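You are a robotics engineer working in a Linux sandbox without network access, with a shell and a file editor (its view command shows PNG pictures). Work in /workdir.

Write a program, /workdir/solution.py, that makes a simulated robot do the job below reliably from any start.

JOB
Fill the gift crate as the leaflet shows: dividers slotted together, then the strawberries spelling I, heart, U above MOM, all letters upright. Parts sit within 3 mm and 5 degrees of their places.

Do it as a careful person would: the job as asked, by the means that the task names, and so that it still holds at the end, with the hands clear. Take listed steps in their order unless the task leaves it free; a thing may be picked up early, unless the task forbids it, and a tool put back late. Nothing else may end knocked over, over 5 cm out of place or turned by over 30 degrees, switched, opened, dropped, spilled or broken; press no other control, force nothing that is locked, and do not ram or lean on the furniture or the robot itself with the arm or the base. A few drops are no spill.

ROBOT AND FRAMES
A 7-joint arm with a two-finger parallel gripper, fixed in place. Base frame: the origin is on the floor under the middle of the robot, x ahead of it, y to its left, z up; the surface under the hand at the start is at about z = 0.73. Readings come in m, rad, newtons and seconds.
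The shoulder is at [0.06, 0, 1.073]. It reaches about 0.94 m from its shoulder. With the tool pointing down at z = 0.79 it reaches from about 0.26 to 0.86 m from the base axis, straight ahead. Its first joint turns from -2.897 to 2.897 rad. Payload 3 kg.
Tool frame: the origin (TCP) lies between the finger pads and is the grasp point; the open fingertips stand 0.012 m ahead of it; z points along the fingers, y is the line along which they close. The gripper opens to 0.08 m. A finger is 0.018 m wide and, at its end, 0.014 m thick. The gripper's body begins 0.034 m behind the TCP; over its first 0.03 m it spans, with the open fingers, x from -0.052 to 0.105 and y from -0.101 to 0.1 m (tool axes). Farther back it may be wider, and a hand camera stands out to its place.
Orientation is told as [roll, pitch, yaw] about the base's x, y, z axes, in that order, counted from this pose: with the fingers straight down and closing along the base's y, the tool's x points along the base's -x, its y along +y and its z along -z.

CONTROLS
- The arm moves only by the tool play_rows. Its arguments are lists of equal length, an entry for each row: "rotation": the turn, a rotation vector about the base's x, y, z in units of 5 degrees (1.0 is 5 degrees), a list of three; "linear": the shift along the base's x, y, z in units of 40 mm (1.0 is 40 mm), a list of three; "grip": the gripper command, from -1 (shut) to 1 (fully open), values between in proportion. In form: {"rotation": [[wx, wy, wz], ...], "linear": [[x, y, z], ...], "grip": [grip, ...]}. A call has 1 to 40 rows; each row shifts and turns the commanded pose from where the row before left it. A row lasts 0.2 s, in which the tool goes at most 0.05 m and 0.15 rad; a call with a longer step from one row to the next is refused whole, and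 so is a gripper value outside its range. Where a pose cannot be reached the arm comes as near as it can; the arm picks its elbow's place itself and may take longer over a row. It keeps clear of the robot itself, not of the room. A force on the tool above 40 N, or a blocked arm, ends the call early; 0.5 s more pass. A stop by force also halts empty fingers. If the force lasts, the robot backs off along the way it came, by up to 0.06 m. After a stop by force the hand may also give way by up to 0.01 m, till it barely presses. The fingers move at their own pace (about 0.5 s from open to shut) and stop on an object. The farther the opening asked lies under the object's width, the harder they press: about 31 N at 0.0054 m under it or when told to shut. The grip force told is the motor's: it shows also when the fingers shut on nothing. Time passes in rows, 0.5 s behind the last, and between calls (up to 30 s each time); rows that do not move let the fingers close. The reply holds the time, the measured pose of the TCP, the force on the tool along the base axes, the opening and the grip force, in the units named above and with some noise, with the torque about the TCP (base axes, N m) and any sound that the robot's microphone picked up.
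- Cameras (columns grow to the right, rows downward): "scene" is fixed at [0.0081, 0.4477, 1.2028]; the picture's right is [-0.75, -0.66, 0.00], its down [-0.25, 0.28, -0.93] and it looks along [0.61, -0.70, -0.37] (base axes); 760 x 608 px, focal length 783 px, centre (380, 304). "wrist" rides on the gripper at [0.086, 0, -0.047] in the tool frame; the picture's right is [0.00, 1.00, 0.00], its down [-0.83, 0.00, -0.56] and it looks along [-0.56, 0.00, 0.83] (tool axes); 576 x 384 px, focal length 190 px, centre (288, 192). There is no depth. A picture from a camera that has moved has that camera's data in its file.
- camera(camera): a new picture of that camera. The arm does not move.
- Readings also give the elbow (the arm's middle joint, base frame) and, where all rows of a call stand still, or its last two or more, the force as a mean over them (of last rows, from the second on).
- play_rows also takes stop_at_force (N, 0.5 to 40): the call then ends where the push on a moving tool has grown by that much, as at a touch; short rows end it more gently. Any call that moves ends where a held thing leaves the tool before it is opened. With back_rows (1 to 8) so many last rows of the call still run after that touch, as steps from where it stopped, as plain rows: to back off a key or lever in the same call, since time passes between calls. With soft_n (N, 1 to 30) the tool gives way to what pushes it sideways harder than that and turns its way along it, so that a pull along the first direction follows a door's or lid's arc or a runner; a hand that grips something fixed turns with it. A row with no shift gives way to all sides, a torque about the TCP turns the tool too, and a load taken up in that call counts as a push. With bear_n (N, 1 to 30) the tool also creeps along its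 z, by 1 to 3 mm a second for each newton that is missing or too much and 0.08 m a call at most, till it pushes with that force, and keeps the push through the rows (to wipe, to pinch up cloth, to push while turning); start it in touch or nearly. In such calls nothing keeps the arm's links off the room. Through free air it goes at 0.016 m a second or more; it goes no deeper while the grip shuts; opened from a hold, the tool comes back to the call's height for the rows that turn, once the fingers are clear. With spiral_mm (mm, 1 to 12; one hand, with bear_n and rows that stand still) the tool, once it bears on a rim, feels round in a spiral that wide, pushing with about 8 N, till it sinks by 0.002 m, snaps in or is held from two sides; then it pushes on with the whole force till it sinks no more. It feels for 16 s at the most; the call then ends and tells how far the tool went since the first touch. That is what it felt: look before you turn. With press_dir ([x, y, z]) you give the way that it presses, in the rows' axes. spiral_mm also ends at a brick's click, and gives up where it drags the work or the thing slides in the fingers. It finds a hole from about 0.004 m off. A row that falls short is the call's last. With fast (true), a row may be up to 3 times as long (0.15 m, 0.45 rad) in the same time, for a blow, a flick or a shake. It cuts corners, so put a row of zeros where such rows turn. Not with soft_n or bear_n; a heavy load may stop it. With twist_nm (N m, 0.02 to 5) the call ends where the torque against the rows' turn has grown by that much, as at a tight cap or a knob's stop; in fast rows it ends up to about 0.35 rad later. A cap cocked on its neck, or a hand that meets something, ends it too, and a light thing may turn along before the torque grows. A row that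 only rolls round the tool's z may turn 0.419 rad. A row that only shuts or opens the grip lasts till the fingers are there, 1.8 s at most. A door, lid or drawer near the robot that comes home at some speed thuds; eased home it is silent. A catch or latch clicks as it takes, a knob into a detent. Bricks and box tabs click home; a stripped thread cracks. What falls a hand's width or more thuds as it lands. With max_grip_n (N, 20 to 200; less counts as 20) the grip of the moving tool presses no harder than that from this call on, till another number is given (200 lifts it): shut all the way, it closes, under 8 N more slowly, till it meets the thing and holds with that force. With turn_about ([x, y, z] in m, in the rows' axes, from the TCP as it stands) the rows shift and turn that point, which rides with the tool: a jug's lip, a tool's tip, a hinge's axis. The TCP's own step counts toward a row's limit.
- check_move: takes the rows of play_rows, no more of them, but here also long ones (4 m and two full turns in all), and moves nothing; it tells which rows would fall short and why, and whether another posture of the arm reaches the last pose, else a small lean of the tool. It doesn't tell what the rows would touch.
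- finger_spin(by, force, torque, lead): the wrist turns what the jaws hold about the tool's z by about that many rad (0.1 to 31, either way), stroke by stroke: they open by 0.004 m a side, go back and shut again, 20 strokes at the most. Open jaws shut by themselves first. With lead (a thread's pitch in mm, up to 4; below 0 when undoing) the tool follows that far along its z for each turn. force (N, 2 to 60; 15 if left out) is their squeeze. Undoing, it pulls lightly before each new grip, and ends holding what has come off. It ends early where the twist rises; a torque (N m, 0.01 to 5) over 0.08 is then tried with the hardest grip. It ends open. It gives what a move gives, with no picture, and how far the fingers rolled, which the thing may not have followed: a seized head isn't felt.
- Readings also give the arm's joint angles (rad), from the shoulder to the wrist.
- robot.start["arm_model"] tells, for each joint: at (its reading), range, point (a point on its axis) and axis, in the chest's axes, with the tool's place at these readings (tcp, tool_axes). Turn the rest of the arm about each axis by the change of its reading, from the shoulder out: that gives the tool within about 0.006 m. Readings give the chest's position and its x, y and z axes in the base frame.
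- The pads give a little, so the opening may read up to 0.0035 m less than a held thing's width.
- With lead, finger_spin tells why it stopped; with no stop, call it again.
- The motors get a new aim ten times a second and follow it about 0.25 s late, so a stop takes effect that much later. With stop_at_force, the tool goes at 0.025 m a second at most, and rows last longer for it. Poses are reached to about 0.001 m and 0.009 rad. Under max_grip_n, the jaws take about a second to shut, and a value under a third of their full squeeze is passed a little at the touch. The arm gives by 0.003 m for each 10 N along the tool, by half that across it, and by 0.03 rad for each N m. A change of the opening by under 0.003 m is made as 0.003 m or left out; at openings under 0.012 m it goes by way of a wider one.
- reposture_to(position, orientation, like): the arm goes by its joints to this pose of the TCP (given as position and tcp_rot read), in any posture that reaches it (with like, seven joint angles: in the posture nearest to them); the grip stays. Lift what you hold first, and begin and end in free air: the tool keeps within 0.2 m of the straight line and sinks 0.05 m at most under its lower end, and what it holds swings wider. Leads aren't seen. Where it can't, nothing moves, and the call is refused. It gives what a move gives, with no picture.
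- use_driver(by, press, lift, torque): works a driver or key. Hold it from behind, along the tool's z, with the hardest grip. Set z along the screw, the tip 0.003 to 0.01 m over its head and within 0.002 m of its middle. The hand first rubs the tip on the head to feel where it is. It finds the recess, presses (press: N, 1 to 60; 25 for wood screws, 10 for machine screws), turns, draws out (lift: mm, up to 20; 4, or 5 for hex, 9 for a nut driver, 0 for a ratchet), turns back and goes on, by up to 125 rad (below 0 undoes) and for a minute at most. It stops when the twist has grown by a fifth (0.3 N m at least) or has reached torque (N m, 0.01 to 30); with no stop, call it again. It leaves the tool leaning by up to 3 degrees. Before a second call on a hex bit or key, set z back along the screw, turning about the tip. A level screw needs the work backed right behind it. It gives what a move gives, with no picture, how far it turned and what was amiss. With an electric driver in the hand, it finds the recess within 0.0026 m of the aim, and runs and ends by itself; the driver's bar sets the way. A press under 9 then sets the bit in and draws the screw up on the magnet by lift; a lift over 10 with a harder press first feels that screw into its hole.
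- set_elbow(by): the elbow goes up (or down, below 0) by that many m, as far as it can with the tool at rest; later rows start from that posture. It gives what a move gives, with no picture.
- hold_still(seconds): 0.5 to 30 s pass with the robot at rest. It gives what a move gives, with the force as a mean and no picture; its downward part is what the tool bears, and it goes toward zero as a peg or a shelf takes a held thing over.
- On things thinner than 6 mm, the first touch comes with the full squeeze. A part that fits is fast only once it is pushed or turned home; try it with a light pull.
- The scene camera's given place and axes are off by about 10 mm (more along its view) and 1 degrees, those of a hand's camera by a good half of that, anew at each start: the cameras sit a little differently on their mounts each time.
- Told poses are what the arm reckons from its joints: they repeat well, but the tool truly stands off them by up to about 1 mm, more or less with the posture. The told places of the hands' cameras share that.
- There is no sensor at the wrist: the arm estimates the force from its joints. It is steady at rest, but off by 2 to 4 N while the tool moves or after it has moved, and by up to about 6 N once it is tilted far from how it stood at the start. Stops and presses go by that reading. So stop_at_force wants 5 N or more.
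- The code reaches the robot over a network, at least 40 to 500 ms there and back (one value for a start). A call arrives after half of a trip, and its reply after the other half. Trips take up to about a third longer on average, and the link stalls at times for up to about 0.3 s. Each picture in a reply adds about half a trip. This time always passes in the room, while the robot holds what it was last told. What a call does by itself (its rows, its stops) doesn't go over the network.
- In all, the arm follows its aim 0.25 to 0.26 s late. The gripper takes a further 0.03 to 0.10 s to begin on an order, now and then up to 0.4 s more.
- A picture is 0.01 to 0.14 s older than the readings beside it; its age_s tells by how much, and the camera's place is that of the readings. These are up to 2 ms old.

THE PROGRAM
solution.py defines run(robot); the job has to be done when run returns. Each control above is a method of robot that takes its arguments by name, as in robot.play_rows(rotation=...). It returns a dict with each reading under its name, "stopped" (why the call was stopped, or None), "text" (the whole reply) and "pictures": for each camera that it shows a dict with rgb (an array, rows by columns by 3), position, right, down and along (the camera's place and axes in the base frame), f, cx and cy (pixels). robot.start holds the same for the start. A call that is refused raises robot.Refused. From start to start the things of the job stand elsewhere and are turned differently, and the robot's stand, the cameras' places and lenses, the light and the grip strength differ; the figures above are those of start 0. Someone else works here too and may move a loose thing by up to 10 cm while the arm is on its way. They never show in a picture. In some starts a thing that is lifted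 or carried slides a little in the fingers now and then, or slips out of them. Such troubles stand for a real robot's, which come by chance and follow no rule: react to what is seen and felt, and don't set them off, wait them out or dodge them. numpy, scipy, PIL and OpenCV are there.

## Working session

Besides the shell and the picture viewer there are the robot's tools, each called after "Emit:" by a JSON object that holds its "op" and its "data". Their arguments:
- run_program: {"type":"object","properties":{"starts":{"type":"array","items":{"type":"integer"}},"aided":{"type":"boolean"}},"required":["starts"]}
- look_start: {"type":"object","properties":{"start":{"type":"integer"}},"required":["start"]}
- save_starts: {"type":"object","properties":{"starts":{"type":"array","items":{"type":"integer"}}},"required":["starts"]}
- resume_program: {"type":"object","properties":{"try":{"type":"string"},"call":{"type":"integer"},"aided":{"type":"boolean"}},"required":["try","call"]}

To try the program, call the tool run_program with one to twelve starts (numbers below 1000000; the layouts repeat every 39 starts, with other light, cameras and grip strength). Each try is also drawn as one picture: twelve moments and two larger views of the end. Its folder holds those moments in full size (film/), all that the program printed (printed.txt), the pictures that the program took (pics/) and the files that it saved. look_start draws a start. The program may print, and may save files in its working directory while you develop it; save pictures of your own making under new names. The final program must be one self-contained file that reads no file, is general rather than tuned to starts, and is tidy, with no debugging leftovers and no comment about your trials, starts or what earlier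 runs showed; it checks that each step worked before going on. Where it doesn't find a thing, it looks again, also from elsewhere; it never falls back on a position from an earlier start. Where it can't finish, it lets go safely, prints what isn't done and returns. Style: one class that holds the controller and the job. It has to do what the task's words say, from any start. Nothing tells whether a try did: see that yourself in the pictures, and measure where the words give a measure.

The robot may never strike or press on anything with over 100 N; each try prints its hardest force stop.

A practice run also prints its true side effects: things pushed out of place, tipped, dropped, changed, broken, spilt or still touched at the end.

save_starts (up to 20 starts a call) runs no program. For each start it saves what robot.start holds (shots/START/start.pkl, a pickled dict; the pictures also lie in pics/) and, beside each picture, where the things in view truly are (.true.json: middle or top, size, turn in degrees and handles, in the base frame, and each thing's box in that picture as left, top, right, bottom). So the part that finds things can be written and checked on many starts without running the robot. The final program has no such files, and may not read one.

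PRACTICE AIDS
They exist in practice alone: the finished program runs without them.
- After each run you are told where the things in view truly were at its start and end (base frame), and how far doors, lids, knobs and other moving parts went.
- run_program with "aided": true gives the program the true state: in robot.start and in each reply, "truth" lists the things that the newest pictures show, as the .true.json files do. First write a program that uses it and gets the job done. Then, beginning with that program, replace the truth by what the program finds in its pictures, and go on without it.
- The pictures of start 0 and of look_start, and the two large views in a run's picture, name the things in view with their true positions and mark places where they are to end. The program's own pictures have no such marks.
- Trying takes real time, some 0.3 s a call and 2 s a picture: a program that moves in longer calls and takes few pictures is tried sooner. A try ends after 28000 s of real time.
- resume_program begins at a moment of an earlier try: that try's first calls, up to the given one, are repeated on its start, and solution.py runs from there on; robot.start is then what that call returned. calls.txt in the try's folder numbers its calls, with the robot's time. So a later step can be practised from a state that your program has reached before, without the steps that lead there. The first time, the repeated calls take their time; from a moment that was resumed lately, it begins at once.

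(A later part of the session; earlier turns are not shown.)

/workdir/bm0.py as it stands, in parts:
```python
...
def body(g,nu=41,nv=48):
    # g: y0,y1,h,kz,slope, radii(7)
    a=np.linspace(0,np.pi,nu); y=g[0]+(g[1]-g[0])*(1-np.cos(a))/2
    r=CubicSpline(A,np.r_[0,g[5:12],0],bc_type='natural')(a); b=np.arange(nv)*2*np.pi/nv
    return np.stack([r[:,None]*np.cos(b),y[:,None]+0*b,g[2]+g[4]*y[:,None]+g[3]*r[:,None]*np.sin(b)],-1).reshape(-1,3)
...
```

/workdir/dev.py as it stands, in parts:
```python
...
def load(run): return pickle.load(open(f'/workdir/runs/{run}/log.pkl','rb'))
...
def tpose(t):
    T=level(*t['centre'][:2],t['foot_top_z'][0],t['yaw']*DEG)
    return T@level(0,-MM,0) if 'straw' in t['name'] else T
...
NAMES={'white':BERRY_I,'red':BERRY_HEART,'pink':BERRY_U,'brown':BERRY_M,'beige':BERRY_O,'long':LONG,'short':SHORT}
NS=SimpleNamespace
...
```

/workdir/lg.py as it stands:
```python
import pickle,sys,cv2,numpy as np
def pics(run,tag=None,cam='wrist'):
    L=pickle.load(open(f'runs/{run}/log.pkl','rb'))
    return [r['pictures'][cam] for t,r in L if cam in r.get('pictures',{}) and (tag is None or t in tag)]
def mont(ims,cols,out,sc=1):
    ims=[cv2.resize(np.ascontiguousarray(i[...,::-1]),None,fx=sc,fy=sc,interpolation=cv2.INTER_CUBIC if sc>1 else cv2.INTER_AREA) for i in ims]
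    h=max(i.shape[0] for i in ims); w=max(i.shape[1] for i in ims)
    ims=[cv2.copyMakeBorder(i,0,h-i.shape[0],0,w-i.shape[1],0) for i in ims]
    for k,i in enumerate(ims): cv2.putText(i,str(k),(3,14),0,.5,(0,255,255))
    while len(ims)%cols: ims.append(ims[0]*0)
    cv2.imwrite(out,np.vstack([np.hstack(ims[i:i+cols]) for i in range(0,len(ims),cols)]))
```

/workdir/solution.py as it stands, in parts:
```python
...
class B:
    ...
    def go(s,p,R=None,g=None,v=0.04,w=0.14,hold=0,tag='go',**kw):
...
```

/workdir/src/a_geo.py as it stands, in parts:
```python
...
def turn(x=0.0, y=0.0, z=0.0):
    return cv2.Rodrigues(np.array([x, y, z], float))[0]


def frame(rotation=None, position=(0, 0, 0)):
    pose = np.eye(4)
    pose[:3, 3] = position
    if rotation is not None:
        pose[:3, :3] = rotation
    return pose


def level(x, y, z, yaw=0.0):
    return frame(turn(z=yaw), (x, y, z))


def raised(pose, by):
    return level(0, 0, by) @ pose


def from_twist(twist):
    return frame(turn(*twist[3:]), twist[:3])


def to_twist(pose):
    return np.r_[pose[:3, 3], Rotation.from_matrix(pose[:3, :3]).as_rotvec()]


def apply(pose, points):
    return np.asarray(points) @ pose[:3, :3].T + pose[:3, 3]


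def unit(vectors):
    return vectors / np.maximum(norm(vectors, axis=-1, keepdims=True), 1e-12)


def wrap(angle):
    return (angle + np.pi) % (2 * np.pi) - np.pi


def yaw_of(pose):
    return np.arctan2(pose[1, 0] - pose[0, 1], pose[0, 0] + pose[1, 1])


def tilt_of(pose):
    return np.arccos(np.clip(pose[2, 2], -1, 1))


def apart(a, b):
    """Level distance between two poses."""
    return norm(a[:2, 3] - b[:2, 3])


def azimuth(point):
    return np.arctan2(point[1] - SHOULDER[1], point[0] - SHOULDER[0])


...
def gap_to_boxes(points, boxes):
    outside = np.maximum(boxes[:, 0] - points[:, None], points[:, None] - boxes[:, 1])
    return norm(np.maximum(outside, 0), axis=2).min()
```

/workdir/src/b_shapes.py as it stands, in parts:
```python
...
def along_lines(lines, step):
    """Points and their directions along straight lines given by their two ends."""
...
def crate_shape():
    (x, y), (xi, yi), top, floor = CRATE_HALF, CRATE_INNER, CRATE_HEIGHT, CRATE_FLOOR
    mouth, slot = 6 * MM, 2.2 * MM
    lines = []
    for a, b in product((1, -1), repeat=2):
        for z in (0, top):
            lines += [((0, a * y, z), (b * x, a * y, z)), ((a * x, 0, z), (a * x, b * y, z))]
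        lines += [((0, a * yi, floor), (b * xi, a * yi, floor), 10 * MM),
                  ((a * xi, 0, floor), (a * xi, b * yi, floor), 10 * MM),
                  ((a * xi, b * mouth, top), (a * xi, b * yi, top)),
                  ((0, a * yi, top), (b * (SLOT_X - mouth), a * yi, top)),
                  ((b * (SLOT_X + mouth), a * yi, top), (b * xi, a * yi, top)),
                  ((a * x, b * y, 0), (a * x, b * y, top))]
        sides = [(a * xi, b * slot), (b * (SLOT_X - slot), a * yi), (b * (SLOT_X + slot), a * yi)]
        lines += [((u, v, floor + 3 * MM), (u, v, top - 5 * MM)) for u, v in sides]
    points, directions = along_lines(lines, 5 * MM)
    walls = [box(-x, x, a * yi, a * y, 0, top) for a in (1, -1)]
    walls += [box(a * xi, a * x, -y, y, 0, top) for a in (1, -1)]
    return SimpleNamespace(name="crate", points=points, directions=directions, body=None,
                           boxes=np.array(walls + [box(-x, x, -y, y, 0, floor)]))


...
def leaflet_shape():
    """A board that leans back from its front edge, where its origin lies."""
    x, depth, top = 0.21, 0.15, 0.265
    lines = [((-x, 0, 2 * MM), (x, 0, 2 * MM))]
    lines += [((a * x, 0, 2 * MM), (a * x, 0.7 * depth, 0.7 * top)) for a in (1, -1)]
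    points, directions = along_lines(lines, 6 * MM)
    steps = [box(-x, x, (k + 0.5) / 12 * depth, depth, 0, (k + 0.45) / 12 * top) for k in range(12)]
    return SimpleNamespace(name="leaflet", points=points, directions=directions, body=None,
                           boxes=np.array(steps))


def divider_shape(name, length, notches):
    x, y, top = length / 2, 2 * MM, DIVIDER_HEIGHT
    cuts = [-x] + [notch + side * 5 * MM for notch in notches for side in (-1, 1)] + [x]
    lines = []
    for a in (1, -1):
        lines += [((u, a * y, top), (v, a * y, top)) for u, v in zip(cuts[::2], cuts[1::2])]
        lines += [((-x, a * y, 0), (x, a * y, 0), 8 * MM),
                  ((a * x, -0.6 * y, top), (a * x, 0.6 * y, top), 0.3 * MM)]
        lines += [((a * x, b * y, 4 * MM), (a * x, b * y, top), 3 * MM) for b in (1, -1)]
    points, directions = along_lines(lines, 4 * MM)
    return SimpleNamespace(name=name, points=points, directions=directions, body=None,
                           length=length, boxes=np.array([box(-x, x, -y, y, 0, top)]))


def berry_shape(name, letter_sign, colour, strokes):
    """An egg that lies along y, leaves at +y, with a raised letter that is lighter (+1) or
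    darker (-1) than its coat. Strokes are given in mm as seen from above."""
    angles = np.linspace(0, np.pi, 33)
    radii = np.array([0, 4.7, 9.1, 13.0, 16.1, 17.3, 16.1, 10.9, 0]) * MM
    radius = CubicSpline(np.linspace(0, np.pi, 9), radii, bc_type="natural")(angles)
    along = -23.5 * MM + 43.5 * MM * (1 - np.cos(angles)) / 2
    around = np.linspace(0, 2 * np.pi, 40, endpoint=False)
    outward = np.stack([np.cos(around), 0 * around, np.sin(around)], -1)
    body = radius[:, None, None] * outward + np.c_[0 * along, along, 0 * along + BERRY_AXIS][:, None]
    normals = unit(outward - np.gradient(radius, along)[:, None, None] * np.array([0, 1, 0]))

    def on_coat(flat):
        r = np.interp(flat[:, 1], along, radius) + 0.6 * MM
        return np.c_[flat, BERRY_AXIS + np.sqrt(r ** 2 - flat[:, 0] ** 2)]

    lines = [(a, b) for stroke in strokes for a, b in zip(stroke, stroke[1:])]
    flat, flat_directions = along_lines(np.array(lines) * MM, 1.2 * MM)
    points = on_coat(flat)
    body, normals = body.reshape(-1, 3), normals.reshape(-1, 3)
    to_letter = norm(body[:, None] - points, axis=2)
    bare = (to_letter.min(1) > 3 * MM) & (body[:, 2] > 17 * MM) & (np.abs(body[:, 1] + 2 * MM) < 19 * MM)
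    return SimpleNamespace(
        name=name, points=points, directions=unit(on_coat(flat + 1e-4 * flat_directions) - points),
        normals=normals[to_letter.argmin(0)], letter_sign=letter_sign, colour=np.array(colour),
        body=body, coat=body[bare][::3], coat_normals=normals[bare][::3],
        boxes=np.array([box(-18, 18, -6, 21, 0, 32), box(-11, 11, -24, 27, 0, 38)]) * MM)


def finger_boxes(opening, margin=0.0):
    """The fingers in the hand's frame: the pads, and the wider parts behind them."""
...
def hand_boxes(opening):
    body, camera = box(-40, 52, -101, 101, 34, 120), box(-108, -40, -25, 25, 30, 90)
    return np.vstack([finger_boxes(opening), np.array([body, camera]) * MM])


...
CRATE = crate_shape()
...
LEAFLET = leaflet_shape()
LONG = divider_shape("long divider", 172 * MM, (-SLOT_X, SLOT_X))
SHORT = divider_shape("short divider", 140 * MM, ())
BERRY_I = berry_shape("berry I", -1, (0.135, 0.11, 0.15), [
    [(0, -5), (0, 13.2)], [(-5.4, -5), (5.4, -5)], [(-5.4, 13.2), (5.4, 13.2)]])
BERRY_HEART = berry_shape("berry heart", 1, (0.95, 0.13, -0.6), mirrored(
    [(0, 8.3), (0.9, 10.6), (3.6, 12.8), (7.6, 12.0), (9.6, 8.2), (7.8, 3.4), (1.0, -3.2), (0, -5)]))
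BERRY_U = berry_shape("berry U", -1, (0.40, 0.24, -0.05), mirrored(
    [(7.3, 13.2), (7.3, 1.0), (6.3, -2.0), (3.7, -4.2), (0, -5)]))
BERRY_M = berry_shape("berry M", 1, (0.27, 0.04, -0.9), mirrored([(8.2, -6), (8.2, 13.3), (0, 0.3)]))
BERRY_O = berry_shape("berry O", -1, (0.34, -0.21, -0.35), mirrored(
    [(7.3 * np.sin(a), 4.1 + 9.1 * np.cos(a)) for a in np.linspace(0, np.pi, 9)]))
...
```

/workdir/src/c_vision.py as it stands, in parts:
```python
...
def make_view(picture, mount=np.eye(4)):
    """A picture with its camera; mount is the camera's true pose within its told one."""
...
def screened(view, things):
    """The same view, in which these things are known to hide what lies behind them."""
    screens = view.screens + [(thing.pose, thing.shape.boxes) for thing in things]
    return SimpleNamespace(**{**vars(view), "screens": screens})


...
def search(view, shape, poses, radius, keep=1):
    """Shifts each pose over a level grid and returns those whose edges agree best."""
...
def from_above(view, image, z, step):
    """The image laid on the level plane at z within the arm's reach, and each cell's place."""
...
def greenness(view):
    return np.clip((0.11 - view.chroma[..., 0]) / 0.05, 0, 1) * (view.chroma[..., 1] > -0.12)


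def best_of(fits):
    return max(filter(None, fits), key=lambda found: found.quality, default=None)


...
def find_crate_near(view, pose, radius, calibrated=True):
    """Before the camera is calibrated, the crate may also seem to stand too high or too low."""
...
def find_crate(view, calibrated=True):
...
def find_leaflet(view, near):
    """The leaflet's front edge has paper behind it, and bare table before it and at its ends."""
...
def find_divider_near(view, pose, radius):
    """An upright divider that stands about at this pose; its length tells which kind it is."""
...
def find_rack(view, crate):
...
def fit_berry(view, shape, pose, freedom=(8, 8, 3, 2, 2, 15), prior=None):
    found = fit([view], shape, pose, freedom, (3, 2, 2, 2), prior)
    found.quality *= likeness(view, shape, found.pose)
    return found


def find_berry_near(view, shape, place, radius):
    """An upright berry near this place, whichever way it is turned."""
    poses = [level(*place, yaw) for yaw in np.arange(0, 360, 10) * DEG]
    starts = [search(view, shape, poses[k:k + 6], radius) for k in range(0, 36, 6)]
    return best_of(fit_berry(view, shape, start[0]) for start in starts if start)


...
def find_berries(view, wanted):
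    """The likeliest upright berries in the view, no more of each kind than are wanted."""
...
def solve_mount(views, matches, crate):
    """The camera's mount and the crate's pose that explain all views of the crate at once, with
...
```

```bash
cd /workdir && cat > src/d_job.py <<'E'


# ---------------------------------------------------------------- what the arm can do

PLACES = [SimpleNamespace(shape=shape, within=level(x * MM, y * MM, CRATE_FLOOR, yaw * DEG))
          for shape, x, y, yaw in (
              (LONG, 0, 0, 0), (SHORT, -28, 0, 90), (SHORT, 28, 0, 90),
              (BERRY_I, -56, 34, 0), (BERRY_HEART, 0, 34, 0), (BERRY_U, 56, 34, 0),
              (BERRY_M, -56, -34, 0), (BERRY_O, 0, -34, 0), (BERRY_M, 56, -34, 0))]
TRAVEL_Z = TABLE_Z + 88 * MM
HOVER = 48 * MM
BERRY_OPENING = 50 * MM
DIVIDER_OPENING = 22 * MM


def wrist_turn(hand):
    """The hand's yaw as the last joint has to make it."""
    return wrap(yaw_of(hand) - azimuth(hand[:3, 3]) - 45 * DEG) + 45 * DEG


def reachable(hand, margin=6 * MM):
    axis = hand[:3, 2]
    flange = hand[:3, 3] + 0.207 * axis
    inward = SHOULDER - flange
    wrist = flange + 0.088 * unit(inward - axis * (inward @ axis))
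    return 0.27 < norm(wrist - SHOULDER) < 0.7194 - margin and abs(wrist_turn(hand) - 45 * DEG) < 155 * DEG


def between(start, goal, step):
    """Poses from start to goal, a row apart, that turn the way round which the wrist can go."""
    ends = []
    for hand in (start, goal):
        lean = to_twist(hand @ level(0, 0, 0, -yaw_of(hand)))[3:]
        ends.append(np.r_[hand[:3, 3], lean, azimuth(hand[:3, 3]) + wrist_turn(hand)])
    span = ends[1] - ends[0]
    count = int(max(norm(span[:3]) / step, (norm(span[3:6]) + abs(span[6])) / 0.14)) + 1
    return [frame(turn(*each[3:6]) @ turn(z=each[6]), each[:3]) for each in np.linspace(*ends, count + 1)[1:]]


def outward(point):
    return np.array([np.cos(azimuth(point)), np.sin(azimuth(point)), 0])


def pulled_in(hand, by):
    return frame(None, -by * outward(hand[:3, 3])) @ hand


def within_reach(hand):
    return pulled_in(hand, max(0, norm(hand[:2, 3] - SHOULDER[:2]) - 0.785))


def clearance(hand, opening, things):
    """The least gap between the hand and the table or any of the things."""
    boxes = hand_boxes(opening)
    corners = np.array([np.where(ends, boxes[:, 1], boxes[:, 0]) for ends in product((0, 1), repeat=3)])
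    gaps = [gap_to_boxes(apply(inv(hand) @ thing.pose, thing.shape.solid), boxes)
            for thing in things if apart(thing.pose, hand) < 0.4]
    return min(gaps + [apply(hand, corners)[..., 2].min() - TABLE_Z - 4 * MM])


def holds(shape):
    """Ways to hold a part, as the hand's pose in the part's frame, each with its cost."""
    if shape.body is None:
        aside = 8 * MM if shape is LONG else 17 * MM
        return [(0, level(0, 0, DIVIDER_HEIGHT, yaw) @ level(-aside, 0, 0)) for yaw in (0, np.pi)]
    ways = []
    for pitch, roll, yaw in product(range(-30, 31, 5), range(-20, 21, 5), (90, -90)):
        rotation = turn(y=roll * DEG) @ turn(x=pitch * DEG) @ turn(z=yaw * DEG)
        hand = frame(rotation, (0, BERRY_WIDEST, BERRY_AXIS)) @ level(0, 0, FINGERTIP - 0.5 * MM)
        ways.append((np.hypot(pitch, 1.3 * roll) + 2 * (yaw < 0), hand))
    return sorted(ways, key=lambda way: way[0])


# ---------------------------------------------------------------- controller and job

class GiftCrateJob:
    """A step that doesn't work raises RuntimeError; the job then frees the hand, looks and tries again."""

    def __init__(self, robot):
        self.robot = robot
        self.read(robot.start)
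        self.aim, self.opening = self.hand, 0.08
        self.told_camera = inv(self.hand) @ make_view(robot.start["pictures"]["wrist"]).told
        self.mount, self.calibrated = np.eye(4), False
        self.crate = self.rack = self.leaflet = self.held = None
        self.loose, self.filled = [], []

    # ------------------------------------------------------------ moving

    def read(self, reply):
        self.hand = frame(Rotation.from_euler("xyz", reply["tcp_rot"]).as_matrix(), reply["position"])
        self.width = reply["grip_width"]

    def play(self, poses, **options):
        """Takes the hand through the poses, one to a row. Tells why it was stopped, if it was."""
        for first in range(0, len(poses), 40):
            chain = [self.aim] + poses[first:first + 40]
            steps = list(zip(chain, chain[1:]))
            reply = self.robot.play_rows(
                rotation=[(to_twist(b @ inv(a))[3:] / (5 * DEG)).tolist() for a, b in steps],
                linear=[((b - a)[:3, 3] / 0.04).tolist() for a, b in steps],
                grip=[self.opening / 0.04 - 1] * len(steps), **options)
            self.read(reply)
            stopped = reply["stopped"] or ("out of reach" if "out of reach" in reply["text"] else None)
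            if stopped:
                self.aim = self.hand
                return stopped
            self.aim = chain[-1] @ from_twist(0.4 * to_twist(inv(chain[-1]) @ self.hand))
        return None

    def path(self, goals, step):
        poses = [self.aim]
        for goal in goals:
            poses += between(poses[-1], goal, step)
        return poses[1:]

    def move(self, *goals, step=30 * MM):
        poses = self.path(goals, step)
        stopped = self.play(poses + poses[-1:])
        if stopped:
            raise RuntimeError(f"a move was stopped: {stopped}")

    def feel(self, goal, force=8):
        """Goes slowly toward the goal until something is touched. Tells how far is left to go."""
        self.play(self.path([goal], 4 * MM), stop_at_force=force)
        return (inv(goal) @ self.hand)[2, 3]

    def settle(self, goal, within):
        for _ in range(3):
            if apart(self.hand, goal) < within:
                break
            self.aim = self.hand
            self.move(goal)

    def set_grip(self, opening, **options):
        self.opening = opening
        self.play([self.aim] * 2, **options)

    def travel(self, goal):
        """Up, across and down to the goal, drawing back from the leaflet where that is in the way."""
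        up, over = (raised(hand, max(0, TRAVEL_Z - hand[2, 3])) for hand in (self.aim, goal))
        leaflet = [self.leaflet] if self.leaflet else []
        for back in (0, 0.04, 0.08, 0.14):
            goals = [up] + [pulled_in(hand, back) for hand in (up, over) if back] + [over, goal]
            if all(clearance(hand, 0.08, leaflet) > 5 * MM for hand in self.path(goals, 0.02)):
                break
        self.move(*goals, step=(25 if self.held else 40) * MM)

    # ------------------------------------------------------------ looking

    def look(self):
        view = make_view(self.robot.camera(camera="wrist")["pictures"]["wrist"], self.mount)
        view.hand = view.told @ inv(self.told_camera)
        view.screens = [(view.hand, finger_boxes(self.width, (1 if self.calibrated else 7) * MM))]
        return screened(view, [self.leaflet] if self.leaflet else [])

    def look_over(self, point, z, ahead=0.0, turned=0.0, pitch=0.0):
        hand = level(*point[:2], z, azimuth(point) + turned * DEG) @ frame(turn(y=pitch * DEG), (ahead, 0, 0))
        hand = within_reach(hand)
        while clearance(hand, 0.08, [self.leaflet] if self.leaflet else []) < 10 * MM:
            hand = pulled_in(hand, 0.02)
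        self.travel(hand)
        return self.look()

    def sweep(self):
        """Views of the whole table, from the middle outward."""
        for bearing, turned in product((10, -20, 40, -45, 65), (0, 60)):
            point = SHOULDER + 0.6 * np.array([np.cos(bearing * DEG), np.sin(bearing * DEG), 0])
            yield self.look_over(point, TABLE_Z + 0.24, turned=turned)

    def contents(self):
        return [SimpleNamespace(shape=place.shape, pose=self.crate.pose @ place.within) for place in self.filled]

    def things(self, but=None):
        known = [self.crate, self.leaflet] + self.contents() + self.loose
        return [thing for thing in known if thing and thing is not but]

    def note_crate(self, found):
        """The crate is the same when turned half round; the message keeps the direction it had."""
        if not found or found.quality < 0.7:
            return False
        heading = yaw_of(self.crate.pose) if self.filled else azimuth(found.pose[:3, 3]) - 80 * DEG
        if abs(wrap(yaw_of(found.pose) - heading)) > np.pi / 2:
            found.pose = found.pose @ level(0, 0, 0, np.pi)
        self.crate = found
        return True

    def see_crate(self, view):
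        """Finds the crate in this view, where it last was or elsewhere."""
        if self.held:
            view = screened(view, [SimpleNamespace(shape=self.held.shape, pose=view.hand @ self.held.pose)])
        if self.crate:
            near = screened(view, self.contents() + self.loose)
            if self.note_crate(find_crate_near(near, self.crate.pose, 12 * MM, self.calibrated)):
                return True
        return self.note_crate(find_crate(view, self.calibrated))

    def locate_crate(self):
        """A view from high over the crate."""
        for _ in range(3):
            if self.crate:
                view = self.look_over(self.crate.pose[:3, 3], TABLE_Z + 0.22, -0.04)
                if self.see_crate(view):
                    return view
            if not any(self.see_crate(view) for view in self.sweep()):
                break
        raise RuntimeError("the crate was not found")

    def calibrate(self):
        """Finds how the camera sits on the hand from views of the crate from several sides."""
        views, matches = [], []
        for z, ahead, turned, pitch in ((0.11, 0, 0, 0), (0.08, 0, -90, 0), (0.11, -0.04, -30, -20),
                                        (0.12, 0.02, 30, 20), (0.08, 0, 90, 0), (0.08, 0, 150, 0)):
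            view = self.look_over(self.crate.pose[:3, 3], TABLE_Z + z, ahead, turned, pitch)
            found = find_crate_near(view, self.crate.pose, 25 * MM, calibrated=False)
            if found and found.quality > 0.65:
                views.append(view)
                matches += found.matches
                self.mount, self.crate.pose, misfit = solve_mount(views, matches, self.crate.pose)
        self.calibrated = len(views) >= 5 and misfit < 1.2
        if not self.calibrated:
            self.mount = np.eye(4)
            raise RuntimeError("the views of the crate don't agree")

    def see_leaflet(self, view):
        middle = self.crate.pose[:3, 3]
        view.screens = view.screens[:1]
        pose = find_leaflet(view, middle + 0.2 * outward(middle))
        if pose is not None:
            self.leaflet = SimpleNamespace(shape=LEAFLET, pose=pose)

    def missing(self):
        return [place.shape for place in PLACES if not any(place is other for other in self.filled)]

    def note_loose(self, parts):
        """Newly seen parts replace those known at their places, and the oldest of their kind."""
        kept, missing = [], self.missing()
        for part in parts + self.loose:
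            room = sum(shape is part.shape for shape in missing) - sum(each.shape is part.shape for each in kept)
            if room > 0 and all(apart(part.pose, each.pose) > 20 * MM for each in kept):
                kept.append(part)
        self.loose = kept

    def see_berries(self, view):
        seen = find_berries(screened(view, [self.crate] + self.contents()), self.missing())
        sure = [part for part in seen if part.quality > SURE]
        self.note_loose(sure + self.loose + [part for part in seen if part.quality <= SURE])

    def see_dividers(self, view):
        view = screened(view, [self.crate])
        found = find_rack(view, self.crate.pose)
        if found and found.quality > 0.6:
            self.rack = found
            slots = [SimpleNamespace(shape=SHORT, pose=found.pose @ level(0, k * RACK_PITCH, RACK_TOP))
                     for k in (-1, 0, 1)]
            self.note_loose(list(filter(None, (
                find_divider_near(screened(view, [other for other in slots if other is not slot]), slot.pose, 8 * MM)
                for slot in slots))))

    def survey(self, shape):
        """Looks for the loose parts of this kind, from one place after another."""
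        see = self.see_dividers if shape.body is None else self.see_berries
        see(self.locate_crate())
        kin = [part for part in self.loose if (part.shape.body is None) == (shape.body is None)]
        if kin:
            middle = np.mean([part.pose[:3, 3] for part in kin], axis=0)
            see(self.look_over(middle, TABLE_Z + (0.11 if shape.body is None else 0.17), 0.02))
        views = self.sweep()
        while not any(part.shape is shape for part in self.loose):
            view = next(views, None)
            if view is None:
                raise RuntimeError(f"the {shape.name} was not found")
            see(view)

    def see_part(self, view, part):
        """Finds a loose part again from close by."""
        view = screened(view, self.things(but=part))
        if part.shape.body is None:
            starts = search(view, part.shape, [part.pose @ level(0, 0, 0, a * DEG) for a in (-2, 0, 2)], 6 * MM)
            found = best_of(fit([view], part.shape, start, (3, 5, 0.5, 0.5, 0.3, 5), (3, 2, 2)) for start in starts)
        else:
            found = find_berry_near(view, part.shape, part.pose[:3, 3], 14 * MM)
        return found if found and found.quality > SURE else None

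    def see_held(self, view):
        """Measures how the held part sits in the fingers."""
        shape, pose = self.held.shape, view.hand @ self.held.pose
        if shape.body is None:
            found = fit([view], shape, pose, (5, 1, 3, 0.3, 5, 1), (6, 4, 3, 2, 2))
        else:
            found = fit_berry(view, shape, pose, (1, 5, 3, 10, 3, 8))
        self.held.pose = inv(view.hand) @ found.pose
        return found

    # ------------------------------------------------------------ taking and putting

    def plan_hold(self, part, target):
        """The best way to take a part. Second comes whether it can go straight to the target so."""
        opening = DIVIDER_OPENING if part.shape.body is None else BERRY_OPENING
        others, ranked = self.things(but=part), []
        base = part.pose if tilt_of(part.pose) > 8 * DEG else level(*part.pose[:3, 3], yaw_of(part.pose))
        for cost, hold in holds(part.shape):
            hand = base @ hold
            if not (reachable(hand) and reachable(hand @ level(0, 0, HOVER))):
                continue
            gap = min(clearance(hand @ level(0, 0, up), opening, others) for up in (0, HOVER / 2))
            straight = tilt_of(hold) < 6 * DEG and bool(self.goals(part.shape, target, inv(hold)))
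            cost += 30 * (not straight) + 10 * max(0, 4 - gap / MM) + abs(wrist_turn(hand) - 45 * DEG) / 2
            ranked.append((cost, hand, straight))
        if not ranked:
            raise RuntimeError(f"the {part.shape.name} is out of reach")
        return min(ranked, key=lambda entry: entry[0])[1:]

    def goals(self, shape, target, in_hand):
        """The hand's poses that bring a held part to the target; a divider may go in either way round."""
        flips = (0, np.pi) if shape.body is None else (0,)
        hands = [target @ level(0, 0, 0, flip) @ inv(in_hand) for flip in flips]
        return sorted((hand for hand in hands if reachable(hand)), key=lambda hand: abs(wrist_turn(hand) - 45 * DEG))

    def take(self, part, target):
        """Grips a loose part. Tells whether it can go straight to the target in this grip."""
        divider = part.shape.body is None
        self.opening = DIVIDER_OPENING if divider else BERRY_OPENING
        hand, straight = self.plan_hold(part, target)
        for _ in range(4):
            self.travel(hand @ level(0, 0, HOVER))
            found = self.see_part(self.look(), part)
            if not found:
                self.loose = [other for other in self.loose if other is not part]
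                raise RuntimeError(f"the {part.shape.name} is no longer where it was")
            part.pose, before = found.pose, hand
            hand, straight = self.plan_hold(part, target)
            shift = to_twist(inv(before) @ hand)
            if norm(shift[:3]) < 8 * MM and norm(shift[3:]) < 12 * DEG:
                break
        self.move(hand @ level(0, 0, HOVER), hand @ level(0, 0, 30 * MM))
        if self.feel(hand) > 2 * MM:
            raise RuntimeError(f"the fingers met something over the {part.shape.name}")
        self.set_grip(0.0, max_grip_n=200 if divider else 20)
        self.loose = [other for other in self.loose if other is not part]
        if not (1 * MM < self.width < 7 * MM if divider else 28 * MM < self.width < 38 * MM):
            raise RuntimeError(f"the fingers missed the {part.shape.name}")
        self.held = SimpleNamespace(shape=part.shape, pose=inv(self.hand) @ part.pose)
        self.held.pose[1, 3] = 0
        self.move(raised(self.aim, 12 * MM), step=6 * MM)
        return straight

    def let_go(self):
        self.held = None
        self.set_grip(min(self.width + 12 * MM, 0.08))
        self.move(self.aim @ level(0, 0, HOVER), step=15 * MM)

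    def aim_at(self, place):
        """Brings the held part over its place, checking part and crate in one picture.
        Returns the hand's pose that seats it."""
        def seating():
            goals = self.goals(place.shape, self.crate.pose @ place.within, self.held.pose)
            if not goals:
                raise RuntimeError("the place is out of reach in this grip")
            return goals[0]

        for _ in range(4):
            goal = seating()
            self.travel(raised(goal, 32 * MM if place.shape.body is None else 44 * MM))
            view = self.look()
            self.see_held(view)
            if not self.see_crate(view):
                self.locate_crate()
            elif apart(goal, seating()) < 5 * MM:
                return seating()
        raise RuntimeError("the part doesn't come to rest over its place")

    def insert_divider(self, place):
        goal = self.aim_at(place)
        for shift in (0, 1.3, -1.3, 2.6, -2.6):
            hand = goal @ level(shift * MM, 0, 0)
            self.move(raised(hand, 27 * MM))
            self.settle(raised(hand, 27 * MM), 0.4 * MM)
            if self.feel(raised(hand, -1 * MM), 10) < 4 * MM:
                return self.let_go()
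        raise RuntimeError("the divider doesn't go into its slots")

    def set_berry(self, place):
        goal = self.aim_at(place)
        lowest = self.crate.pose[2, 3] + CRATE_HEIGHT + FINGERTIP + 1.5 * MM
        goal = raised(goal, max(0, lowest - goal[2, 3]))
        self.move(raised(goal, 30 * MM))
        if self.feel(goal) > 2.5 * MM:
            raise RuntimeError("the berry met something over its cell")
        self.settle(goal, 0.7 * MM)
        self.let_go()

    def free_spot(self, near):
        """A patch of bare table, as near as may be, where a berry can be taken in any direction."""
        view = self.look_over(near - 0.12 * outward(near), TRAVEL_Z + 0.02)
        bare, places = from_above(view, greenness(view).astype(np.float32), TABLE_Z, 5 * MM)
        room = cv2.distanceTransform((cv2.blur(bare, (3, 3)) > 0.6).astype(np.uint8), cv2.DIST_L2, 5) * 5 * MM
        reach = norm(places[..., :2] - SHOULDER[:2], axis=2)
        spots = places[(room > 55 * MM) & (reach > 0.38) & (reach < 0.75)]
        if not len(spots):
            raise RuntimeError("no free spot was seen")
        return spots[norm(spots - near, axis=1).argmin()]

    def park(self, target):
        """Sets the held berry down on the table, turned as its place wants, to take it anew."""
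        spot = self.free_spot(self.crate.pose[:3, 3] - 0.15 * outward(self.crate.pose[:3, 3]))
        shape = self.held.shape
        for off in sorted(range(-180, 180, 15), key=abs):
            pose = level(*spot, yaw_of(target) + off * DEG)
            hand = pose @ inv(self.held.pose)
            if reachable(hand) and clearance(hand, BERRY_OPENING, self.things()) > 3 * MM:
                break
        self.travel(raised(hand, 15 * MM))
        self.feel(raised(hand, 0.5 * MM), 6)
        self.let_go()
        self.note_loose([SimpleNamespace(shape=shape, pose=pose)])

    def check(self, place):
        view = self.look()
        if not self.see_crate(view):
            view = self.locate_crate()
        target = self.crate.pose @ place.within
        view = screened(view, self.things())
        if place.shape.body is None:
            found = fit([view], place.shape, target, (2, 1, 3, 1, 2, 1))
        else:
            found = fit_berry(view, place.shape, target, (4, 4, 1, 3, 3, 8))
        return found, to_twist(inv(target) @ found.pose)

    def fill(self, place):
        if not any(part.shape is place.shape for part in self.loose):
            self.survey(place.shape)
        target = self.crate.pose @ place.within
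        part = min((part for part in self.loose if part.shape is place.shape),
                   key=lambda part: norm(part.pose[:2, 3] - SHOULDER[:2]))
        if not self.take(part, target):
            return self.park(target)
        if place.shape.body is None:
            self.insert_divider(place)
        else:
            self.set_berry(place)
        self.check(place)
        self.filled.append(place)

    def recover(self):
        if self.held and self.width > 1 * MM:
            raise SystemExit
        self.held = None
        self.let_go()

    def run(self):
        self.note_crate(find_crate(make_view(self.robot.start["pictures"]["wrist"]), False))
        self.see_leaflet(self.locate_crate())
        self.calibrate()
        self.see_leaflet(self.locate_crate())
        for place in PLACES:
            for _ in range(5):
                if any(place is other for other in self.filled):
                    break
                try:
                    self.fill(place)
                except RuntimeError as trouble:
                    print(f"{place.shape.name}: {trouble}")
                    self.recover()
        self.locate_crate()


def run(robot):
    GiftCrateJob(robot).run()
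E
python - <<'E'
s=open('/workdir/src/b_shapes.py').read()
s=s.replace('''    return SimpleNamespace(name="crate", points=points, directions=directions, body=None,
''','''    return SimpleNamespace(name="crate", points=points, directions=directions, body=None, solid=points,
''')
s=s.replace('''    return SimpleNamespace(name="leaflet", points=points, directions=directions, body=None,
                           boxes=np.array(steps))''','''    board = [(u, v * depth, v * top) for u in np.linspace(-x, x, 29) for v in np.linspace(0, 1, 21)]
    return SimpleNamespace(name="leaflet", body=None, solid=np.array(board), boxes=np.array(steps))''')
s=s.replace('''    lines = [((-x, 0, 2 * MM), (x, 0, 2 * MM))]
    lines += [((a * x, 0, 2 * MM), (a * x, 0.7 * depth, 0.7 * top)) for a in (1, -1)]
    points, directions = along_lines(lines, 6 * MM)
''','')
s=s.replace('''    return SimpleNamespace(name=name, points=points, directions=directions, body=None,
''','''    return SimpleNamespace(name=name, points=points, directions=directions, body=None, solid=points,
''')
s=s.replace('''        body=body, coat=''','''        solid=np.vstack([body[::7], np.array(leaves) * MM]), body=body, coat=''')
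s=s.replace('''    return SimpleNamespace(
        name=name, points=points, directions=unit''','''    leaves = [(x, 28, z) for x in (-10, 0, 10) for z in (15, 32)]
    return SimpleNamespace(
        name=name, points=points, directions=unit''')
open('/workdir/src/b_shapes.py','w').write(s)
E
cat > dbg.py <<'E'


# ================= DEV ONLY
import pickle as _pk, time as _tm, traceback as _tb, sys as _sys
_LOG=[]; _TXT=[]; _DEP=[0]; _U=np.array([MM,MM,MM,DEG,DEG,DEG])
def _fmt(x):
    if isinstance(x,np.ndarray) and x.shape==(4,4): return '<%.1f %.1f %.1f y%.1f t%.1f>'%(*(x[:3,3]*1e3),yaw_of(x)/DEG,tilt_of(x)/DEG)
    if isinstance(x,np.ndarray) and x.shape==(6,): return str((x/_U).round(1).tolist())
    if isinstance(x,np.ndarray): return str(x.round(3).tolist()) if x.size<7 else 'arr'
    if isinstance(x,SimpleNamespace):
        if hasattr(x,'image'): return 'view'
        if hasattr(x,'shape'): return x.shape.name+(_fmt(x.pose) if hasattr(x,'pose') else '')+(' q%.2f'%x.quality if hasattr(x,'quality') else '')
        return getattr(x,'name','ns')
    if isinstance(x,(tuple,list)): return '('+', '.join(map(_fmt,x[:9]))+')'
    if isinstance(x,float): return '%.4f'%x
    return str(x)
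def _say(s): _TXT.append('  '*_DEP[0]+s)
class _Proxy:
    def __init__(s,r): s.r=r; s.start=r.start; s.Refused=r.Refused; _LOG.append(('start',r.start)); s.n=0; s.p=0; s.job=None
    def __getattr__(s,name):
        def f(**kw):
            r=getattr(s.r,name)(**kw); s.n+=1; r2=dict(r); j=s.job
            if name=='camera':
                r2['state']=dict(mount=j.mount,crate=j.crate and j.crate.pose,held=j.held and (j.held.shape.name,j.held.pose.copy()),loose=[(p.shape.name,p.pose) for p in j.loose],width=j.width,leaflet=j.leaflet and j.leaflet.pose,filled=[k for k,p in enumerate(PLACES) if any(p is q for q in j.filled)])
                _say('#%d PIC %d'%(s.n,s.p)); s.p+=1
            else:
                t=r['text'].split('\n'); snd=[l for l in t if 'ound' in l or 'heard' in l]
                _say('#%d t%.0f %s rows %d -> %s y%.1f w%.1f gf%.0f F%s %s %s'%(s.n,r['time'],name,len(kw.get('grip',[])),(np.array(r['position'])*1e3).round(1).tolist(),r['tcp_rot'][2]/DEG,r['grip_width']*1e3,r['gripper_force'],np.round(r['force']).tolist(),t[0] if r['stopped'] or 'reach' in r['text'] else '',snd or ''))
            _LOG.append(('pic' if name=='camera' else name,r2)); return r
        return f
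_QUIET={'read','play','path','move','contents','things','missing','goals','look','note_loose','note_crate','set_grip','is_filled','seating','obstacles'}
def _wrap(name,fn):
    def g(self,*a,**k):
        _say(name+_fmt(a)); i=len(_TXT); _DEP[0]+=1
        try: r=fn(self,*a,**k)
        except Exception as e: _DEP[0]-=1; _say('!! %s: %r'%(name,e)); raise
        _DEP[0]-=1; x=''
        if name=='see_crate': x=' '+_fmt(self.crate)
        if name in('see_berries','see_dividers'): x=' '+_fmt(self.loose)
        if name=='see_held' and self.held: x=' inhand '+_fmt(to_twist(inv(level(0,0,0,round(yaw_of(self.held.pose)/(np.pi/2))*np.pi/2))@self.held.pose))
        if name=='calibrate': x=_fmt(to_twist(self.mount))
        if name=='see_leaflet': x=_fmt(self.leaflet)
        if r is not None or x:
            if len(_TXT)==i: _TXT[-1]+=' = '+_fmt(r)+x
            else: _say('= '+_fmt(r)+x)
        return r
    return g
for _n,_f in list(vars(GiftCrateJob).items()):
    if callable(_f) and not _n.startswith('_') and _n not in _QUIET and not isinstance(_f,staticmethod): setattr(GiftCrateJob,_n,_wrap(_n,_f))
def run(robot):
    p=_Proxy(robot); t=_tm.process_time()
    try:
        p.job=GiftCrateJob(p); p.job.run()
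    except BaseException: print(_tb.format_exc()[-500:])
    print('calls',p.n,'pics',p.p,'cpu %.0f'%(_tm.process_time()-t))
    open('trace.txt','w').write('\n'.join(_TXT)+'\n'); _pk.dump(_LOG,open('log.pkl','wb'))
E
cat > build.sh <<'E'
#!/bin/bash
cd /workdir; cat src/[a-z]_*.py > solution.py; [ "$1" = final ] || cat dbg.py >> solution.py; python -m py_compile solution.py && wc -l solution.py
E
chmod +x build.sh; ./build.sh; sed -i 's/\[abc\]_/[a-z]_/' dev.py
cat > t10.py <<'E'
from dev import *
for i in range(39):
    th={}
    for c in('scene','wrist'):
        for t in json.load(open(f'shots/{i}/pics/000_{c}.true.json'))['things']: th[(t['name'],tuple(t['centre']))]=t
    th=list(th.values())
    j=GiftCrateJob.__new__(GiftCrateJob); j.filled=[]; j.leaflet=None; j.crate=None
    j.note_crate(NS(shape=CRATE,quality=1,pose=[tpose(t) for t in th if t['name']=='gift crate'][0]))
    j.loose=[NS(shape=NAMES[t['name'].split()[0]],pose=tpose(t)) for t in th if 'straw' in t['name']]
    o='n%d crate %.0f'%(len(j.loose),wrap(yaw_of(j.crate.pose)+np.pi/2-azimuth(j.crate.pose[:3,3]))/DEG)
    for pl in PLACES[3:]:
        c=[p for p in j.loose if p.shape is pl.shape]
        if not c: continue
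        p=min(c,key=lambda part: norm(part.pose[:2, 3] - SHOULDER[:2]))
        try:
            h,s=j.plan_hold(p,j.crate.pose@pl.within); hold=inv(p.pose)@h; gap=clearance(h,BERRY_OPENING,j.things(but=p))
            if not s or gap<4*MM or tilt_of(h)>.01: o+=' | %s r%.0f tilt %.0f roll %.0f gap %.0f %s'%(p.shape.name[6:],norm(p.pose[:2,3]-SHOULDER[:2])*1e3,tilt_of(h)/DEG,np.arcsin(hold[2,1])/DEG,gap*1e3,'' if s else 'PARK')
        except RuntimeError as e: o+=' | '+str(e)
        j.loose=[q for q in j.loose if q is not p]
    print(i,o)
E
python t10.py
```

```text
1145 solution.py
0 n6 crate -75
1 n6 crate -59
2 n6 crate -80 | O r817 tilt 11 roll -5 gap 8 PARK
3 n6 crate 95
4 n6 crate 5
5 n6 crate 89
6 n6 crate 74
7 n6 crate -26
8 n6 crate 13
9 n6 crate 16
10 n6 crate 81 | O r822 tilt 11 roll -5 gap 9 PARK | M r797 tilt 5 roll 0 gap 18 
11 n6 crate -74 | O r819 tilt 11 roll -5 gap 9 PARK | M r790 tilt 5 roll 0 gap 18 
12 n6 crate 11 | O r823 tilt 15 roll 0 gap 16 PARK
13 n6 crate 10 | O r821 tilt 11 roll -5 gap 9 PARK | M r793 tilt 5 roll 0 gap 18 
14 n6 crate -72 | O r853 tilt 25 roll -15 gap 5 PARK | M r818 tilt 10 roll 0 gap 17 PARK
15 n6 crate 73
16 n6 crate 62
17 n6 crate 21 | O r823 tilt 10 roll -10 gap 12 PARK
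18 n6 crate -66 | O r789 tilt 5 roll 0 gap 10 
19 n6 crate -7
20 n6 crate -25 | O r824 tilt 11 roll -5 gap 6 PARK
21 n6 crate 81 | U r799 tilt 5 roll 0 gap 13  | O r829 tilt 16 roll -5 gap 9 PARK | M r811 tilt 10 roll 0 gap 17 PARK
22 n6 crate 93
23 n6 crate 94 | O r812 tilt 7 roll -5 gap 9 PARK
24 n6 crate 68
25 n6 crate 29
26 n6 crate 70
27 n6 crate -26
28 n6 crate -7
29 n6 crate 6 | O r823 tilt 11 roll -5 gap 9 PARK | M r794 tilt 5 roll 0 gap 18 
30 n6 crate 2 | U r788 tilt 5 roll 0 gap 12  | O r854 tilt 25 roll -15 gap 5 PARK | M r818 tilt 10 roll 0 gap 17 PARK
31 n6 crate 24
32 n6 crate -3
33 n6 crate 8 | O r842 tilt 18 roll -15 gap 5 PARK | M r802 tilt 5 roll 0 gap 18 
34 n6 crate -7
35 n6 crate 5 | O r790 tilt 5 roll 0 gap 9 
36 n6 crate 34 | O r812 tilt 7 roll 5 gap 15 PARK
37 n6 crate 99 | O r830 tilt 14 roll 10 gap 8 PARK
38 n6 crate 18
```

Emit:
{"op": "run_program", "data": {"starts": [0], "aided": true}}

```text
start 0: the program ran to its end; ended at 93 s after 49 calls; force stops 0; side effects: divider long is still touched; picture: runs/007_start0/film.png
truly, at the start (base frame, m): gift crate middle [0.587, -0.119, 0.745], turned 2.0 degrees; long divider middle [0.663, 0.081, 0.75], turned -85.0 degrees; short divider middle [0.583, 0.075, 0.75], turned -85.0 degrees; short divider middle [0.623, 0.078, 0.75], turned -85.0 degrees; white letter strawberry middle [0.514, -0.274, 0.749], turned 83.0 degrees; red heart strawberry middle [0.597, -0.255, 0.749], turned -101.0 degrees; pink letter strawberry middle [0.678, -0.325, 0.752], turned -82.0 degrees; brown letter strawberry middle [0.678, -0.395, 0.753], turned -102.0 degrees; beige letter strawberry middle [0.699, -0.477, 0.753], turned 94.0 degrees; brown letter strawberry middle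 [0.57, -0.396, 0.753], turned 121.0 degrees; baking tray middle [0.636, -0.395, 0.735], turned -90.0 degrees; divider rack middle [0.623, 0.078, 0.738], turned -85.0 degrees; crate leaflet middle [0.871, -0.078, 0.863], turned -84.0 degrees
truly, at the end (base frame, m): gift crate middle [0.588, -0.119, 0.745], turned 2.0 degrees; long divider middle [0.588, -0.119, 0.759], turned -178.0 degrees; short divider middle [0.584, 0.075, 0.75], turned -85.0 degrees; short divider middle [0.624, 0.078, 0.75], turned -85.0 degrees; white letter strawberry middle [0.514, -0.274, 0.749], turned 83.0 degrees; red heart strawberry middle [0.597, -0.255, 0.749], turned -101.0 degrees; pink letter strawberry middle [0.678, -0.325, 0.752], turned -82.0 degrees; brown letter strawberry middle [0.678, -0.395, 0.753], turned -102.0 degrees; beige letter strawberry middle [0.699, -0.477, 0.753], turned 94.0 degrees; brown letter strawberry middle [0.57, -0.396, 0.753], turned 121.0 degrees; divider rack middle [0.624, 0.078, 0.738], turned -85.0 degrees; baking tray middle [0.636, -0.395, 0.735], turned -90.0 degrees; crate leaflet middle [0.871, -0.078, 0.863], turned -84.0 degrees
long divider: the divider doesn't go into its slots
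curred:

Traceback (most recent call last):
  File "solution.py", line 1142, in run
    p.job=GiftCrateJob(p); p.job.run()
                           ~~~~~~~~~^^
  File "solution.py", line 1124, in g
    try: r=fn(self,*a,**k)
           ~~^^^^^^^^^^^^^
  File "solution.py", line 1084, in run
    self.recover()
    ~~~~~~~~~~~~^^
  File "solution.py", line 1124, in g
    try: r=fn(self,*a,**k)
           ~~^^^^^^^^^^^^^
  File "solution.py", line 1067, in recover
    raise SystemExit
SystemExit

calls 49 pics 12 cpu 11
```

```bash
cd /workdir && tail -n +40 runs/007_start0/trace.txt | cut -c1-200; wc -l src/*; python -c "
from lg import *
p=pics('007_start0'); mont(p[-2:],2,'v/a.png',1.5)"
```

```text
      #14 PIC 6
    = view
  = None[-0.2, -3.3, -5.4, 0.2, -0.5, -0.5]
  locate_crate()
    look_over([0.588, -0.118, 0.73], 0.9500, -0.0400)
      travel(<548.9 -109.5 950.0 y-12.6 t0.0>)
        #15 t36 play_rows rows 22 -> [549.8, -109.2, 949.5] y-12.5 w80.0 gf0 F[0.0, -0.0, -1.0]  
      #16 PIC 7
    = view
    see_crate(view) = True crate<588.3 -118.1 729.8 y-178.3 t0.1> q0.93
  = view
  see_leaflet(view) = Noneleaflet<771.4 -89.8 730.0 y-84.6 t0.0>
  fill(long divider)
    survey(long divider)
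      locate_crate()
        look_over([0.588, -0.118, 0.73], 0.9500, -0.0400)
          travel(<549.2 -109.4 950.0 y-12.6 t0.0>)
            #17 t39 play_rows rows 4 -> [549.8, -109.2, 949.4] y-12.5 w80.0 gf0 F[0.0, -0.0, -1.0]  
          #18 PIC 8
        = view
        see_crate(view) = True crate<588.3 -118.1 729.8 y-178.2 t0.1> q0.94
      = view
      see_dividers(view) = None (long divider<663.2 82.4 738.1 y94.8 t0.2> q0.91, short divider<623.4 78.7 738.1 y95.0 t0.2> q0.90, short divider<583.5 75.2 738.0 y95.0 t0.2> q0.87)
      look_over([0.623, 0.079, 0.738], 0.8400, 0.0200)
        travel(<643.2 81.5 840.0 y8.0 t0.0>)
          #19 t44 play_rows rows 9 -> [643.0, 82.2, 839.3] y7.9 w80.0 gf0 F[1.0, -1.0, -1.0]  
        #20 PIC 9
      = view
      see_dividers(view) = None (long divider<662.8 81.6 738.5 y94.8 t0.0> q0.91, short divider<623.0 78.2 738.6 y94.8 t0.0> q0.90, short divider<583.3 74.7 738.6 y94.8 t0.1> q0.95)
      sweep() = <generator object GiftCrateJob.sweep at 0x7fbab3e54590>
    take(long divider<662.8 81.6 738.5 y94.8 t0.0> q0.91, <588.3 -118.1 735.8 y-178.2 t0.1>)
      plan_hold(long divider<662.8 81.6 738.5 y94.8 t0.0> q0.91, <588.3 -118.1 735.8 y-178.2 t0.1>) = (<663.5 73.6 762.5 y94.8 t0.0>, True)
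      travel(<663.5 73.6 810.5 y94.8 t0.0>)
        #21 t50 play_rows rows 14 -> [663.7, 74.1, 810.2] y94.6 w22.3 gf0 F[0.0, -1.0, 1.0]  
      #22 PIC 10
      see_part(view, long divider<662.8 81.6 738.5 y94.8 t0.0> q0.91) = long divider<663.4 80.8 738.8 y94.8 t0.1> q1.00
      plan_hold(long divider<663.4 80.8 738.8 y94.8 t0.1> q0.91, <588.3 -118.1 735.8 y-178.2 t0.1>) = (<664.0 72.8 762.8 y94.8 t0.0>, True)
      #23 t52 play_rows rows 3 -> [664.3, 73.3, 792.4] y95.0 w22.3 gf0 F[1.0, 0.0, 0.0]  
      feel(<664.0 72.8 762.8 y94.8 t0.0>)
        #24 t55 play_rows rows 8 -> [663.9, 73.1, 763.1] y94.6 w22.3 gf0 F[2.0, 1.0, -1.0]  
      = 0.0003
      #25 t56 play_rows rows 2 -> [664.4, 73.7, 762.8] y94.7 w3.2 gf31 F[2.0, 1.0, -1.0]  
      #26 t58 play_rows rows 4 -> [664.9, 72.8, 775.0] y94.7 w3.2 gf31 F[2.0, 1.0, -3.0]  
    = True
    insert_divider(long divider)
      aim_at(long divider)
        travel(<581.1 -118.3 791.8 y1.6 t0.1>)
          #27 t62 play_rows rows 17 -> [581.7, -117.7, 791.4] y1.7 w3.2 gf31 F[1.0, 0.0, -0.0]  
        #28 PIC 11
        see_held(view) = long divider<587.2 -117.6 767.4 y2.0 t0.2> q0.90 inhand [5.8, -0.2, -23.9, 0.1, -0.1, 0.1]
        see_crate(view) = True crate<587.9 -118.3 729.9 y-178.2 t0.1> q0.92
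      = <582.1 -118.3 759.8 y1.6 t0.1>
      #29 t64 play_rows rows 2 -> [582.5, -118.6, 786.9] y1.7 w3.2 gf31 F[1.0, 1.0, 0.0]  
      settle(<582.1 -118.3 786.8 y1.6 t0.1>, 0.0004)
        #30 t65 play_rows rows 2 -> [581.8, -117.6, 787.2] y1.8 w3.2 gf31 F[1.0, 0.0, 0.0]  
        #31 t66 play_rows rows 2 -> [582.5, -118.4, 785.8] y1.3 w3.2 gf31 F[0.0, 1.0, -0.0]  
      feel(<582.1 -118.3 758.8 y1.6 t0.1>, 10)
        #32 t68 play_rows rows 7 -> [583.2, -118.5, 772.3] y1.2 w3.2 gf31 F[-0.0, 0.0, 0.0] time: 68.5 
      = 0.0135
      #33 t70 play_rows rows 2 -> [582.6, -118.1, 786.3] y1.7 w3.2 gf31 F[1.0, -0.0, -2.0]  
      settle(<583.4 -118.2 786.8 y1.6 t0.1>, 0.0004)
        #34 t71 play_rows rows 2 -> [583.8, -118.0, 787.3] y1.7 w3.2 gf31 F[1.0, -1.0, -2.0]  
        #35 t72 play_rows rows 2 -> [583.0, -118.8, 785.9] y1.7 w3.2 gf31 F[1.0, -0.0, -2.0]  
        #36 t73 play_rows rows 2 -> [583.8, -118.0, 786.8] y1.7 w3.2 gf32 F[1.0, -0.0, -2.0]  
      feel(<583.4 -118.2 758.8 y1.6 t0.1>, 10)
        #37 t76 play_rows rows 8 -> [584.0, -118.0, 772.0] y1.7 w3.2 gf31 F[1.0, -1.0, 2.0] time: 75.5 
      = 0.0132
      #38 t77 play_rows rows 2 -> [579.9, -118.3, 786.7] y1.7 w3.2 gf31 F[2.0, 0.0, -2.0]  
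      settle(<580.8 -118.3 786.8 y1.6 t0.1>, 0.0004)
        #39 t78 play_rows rows 2 -> [580.7, -117.7, 786.8] y1.7 w3.2 gf31 F[1.0, 0.0, -1.0]  
        #40 t79 play_rows rows 2 -> [581.3, -118.7, 786.8] y1.7 w3.2 gf31 F[0.0, 0.0, -1.0]  
        #41 t80 play_rows rows 2 -> [580.7, -117.8, 786.8] y1.8 w3.2 gf31 F[1.0, -0.0, -1.0]  
      feel(<580.8 -118.3 758.8 y1.6 t0.1>, 10)
        #42 t82 play_rows rows 8 -> [581.1, -118.1, 771.4] y1.4 w3.2 gf30 F[1.0, 0.0, 0.0] time: 82.5 
      = 0.0126
      #43 t84 play_rows rows 2 -> [584.4, -118.4, 786.8] y1.4 w3.2 gf31 F[0.0, 1.0, -2.0]  
      settle(<584.7 -118.2 786.8 y1.6 t0.1>, 0.0004)
      feel(<584.7 -118.2 758.8 y1.6 t0.1>, 10)
        #44 t86 play_rows rows 8 -> [584.7, -118.9, 773.1] y1.4 w3.2 gf31 F[1.0, 0.0, 0.0] time: 85.7 
      = 0.0143
      #45 t87 play_rows rows 2 -> [579.1, -118.0, 786.9] y1.9 w3.2 gf32 F[1.0, 1.0, -2.0]  
      settle(<579.5 -118.4 786.8 y1.6 t0.1>, 0.0004)
        #46 t88 play_rows rows 2 -> [579.0, -118.1, 786.7] y1.9 w3.2 gf31 F[1.0, 1.0, -2.0]  
        #47 t89 play_rows rows 2 -> [579.9, -119.1, 786.6] y1.4 w3.2 gf31 F[0.0, 1.0, -2.0]  
        #48 t90 play_rows rows 2 -> [579.8, -117.3, 786.7] y1.5 w3.2 gf32 F[0.0, 0.0, -2.0]  
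      feel(<579.5 -118.4 758.8 y1.6 t0.1>, 10)
        #49 t92 play_rows rows 7 -> [579.7, -118.6, 770.9] y1.5 w3.2 gf31 F[-0.0, 0.0, 2.0] time: 92.5 
      = 0.0121
    !! insert_divider: RuntimeError("the divider doesn't go into its slots")
  !! fill: RuntimeError("the divider doesn't go into its slots")
  recover()
  110 src/a_geo.py
  132 src/b_shapes.py
  378 src/c_vision.py
  469 src/d_job.py
 1089 totalTraceback (most recent call last):
  File "<string>", line 3, in <module>
    p=pics('007_start0'); mont(p[-2:],2,'v/a.png',1.5)
                          ~~~~^^^^^^^^^^^^^^^^^^^^^^^^
  File "/workdir/lg.py", line 6, in mont
    ims=[cv2.resize(np.ascontiguousarray(i[...,::-1]),None,fx=sc,fy=sc,interpolation=cv2.INTER_CUBIC if sc>1 else cv2.INTER_AREA) for i in ims]
                                         ~^^^^^^^^^^
KeyError: (Ellipsis, slice(None, None, -1))
```

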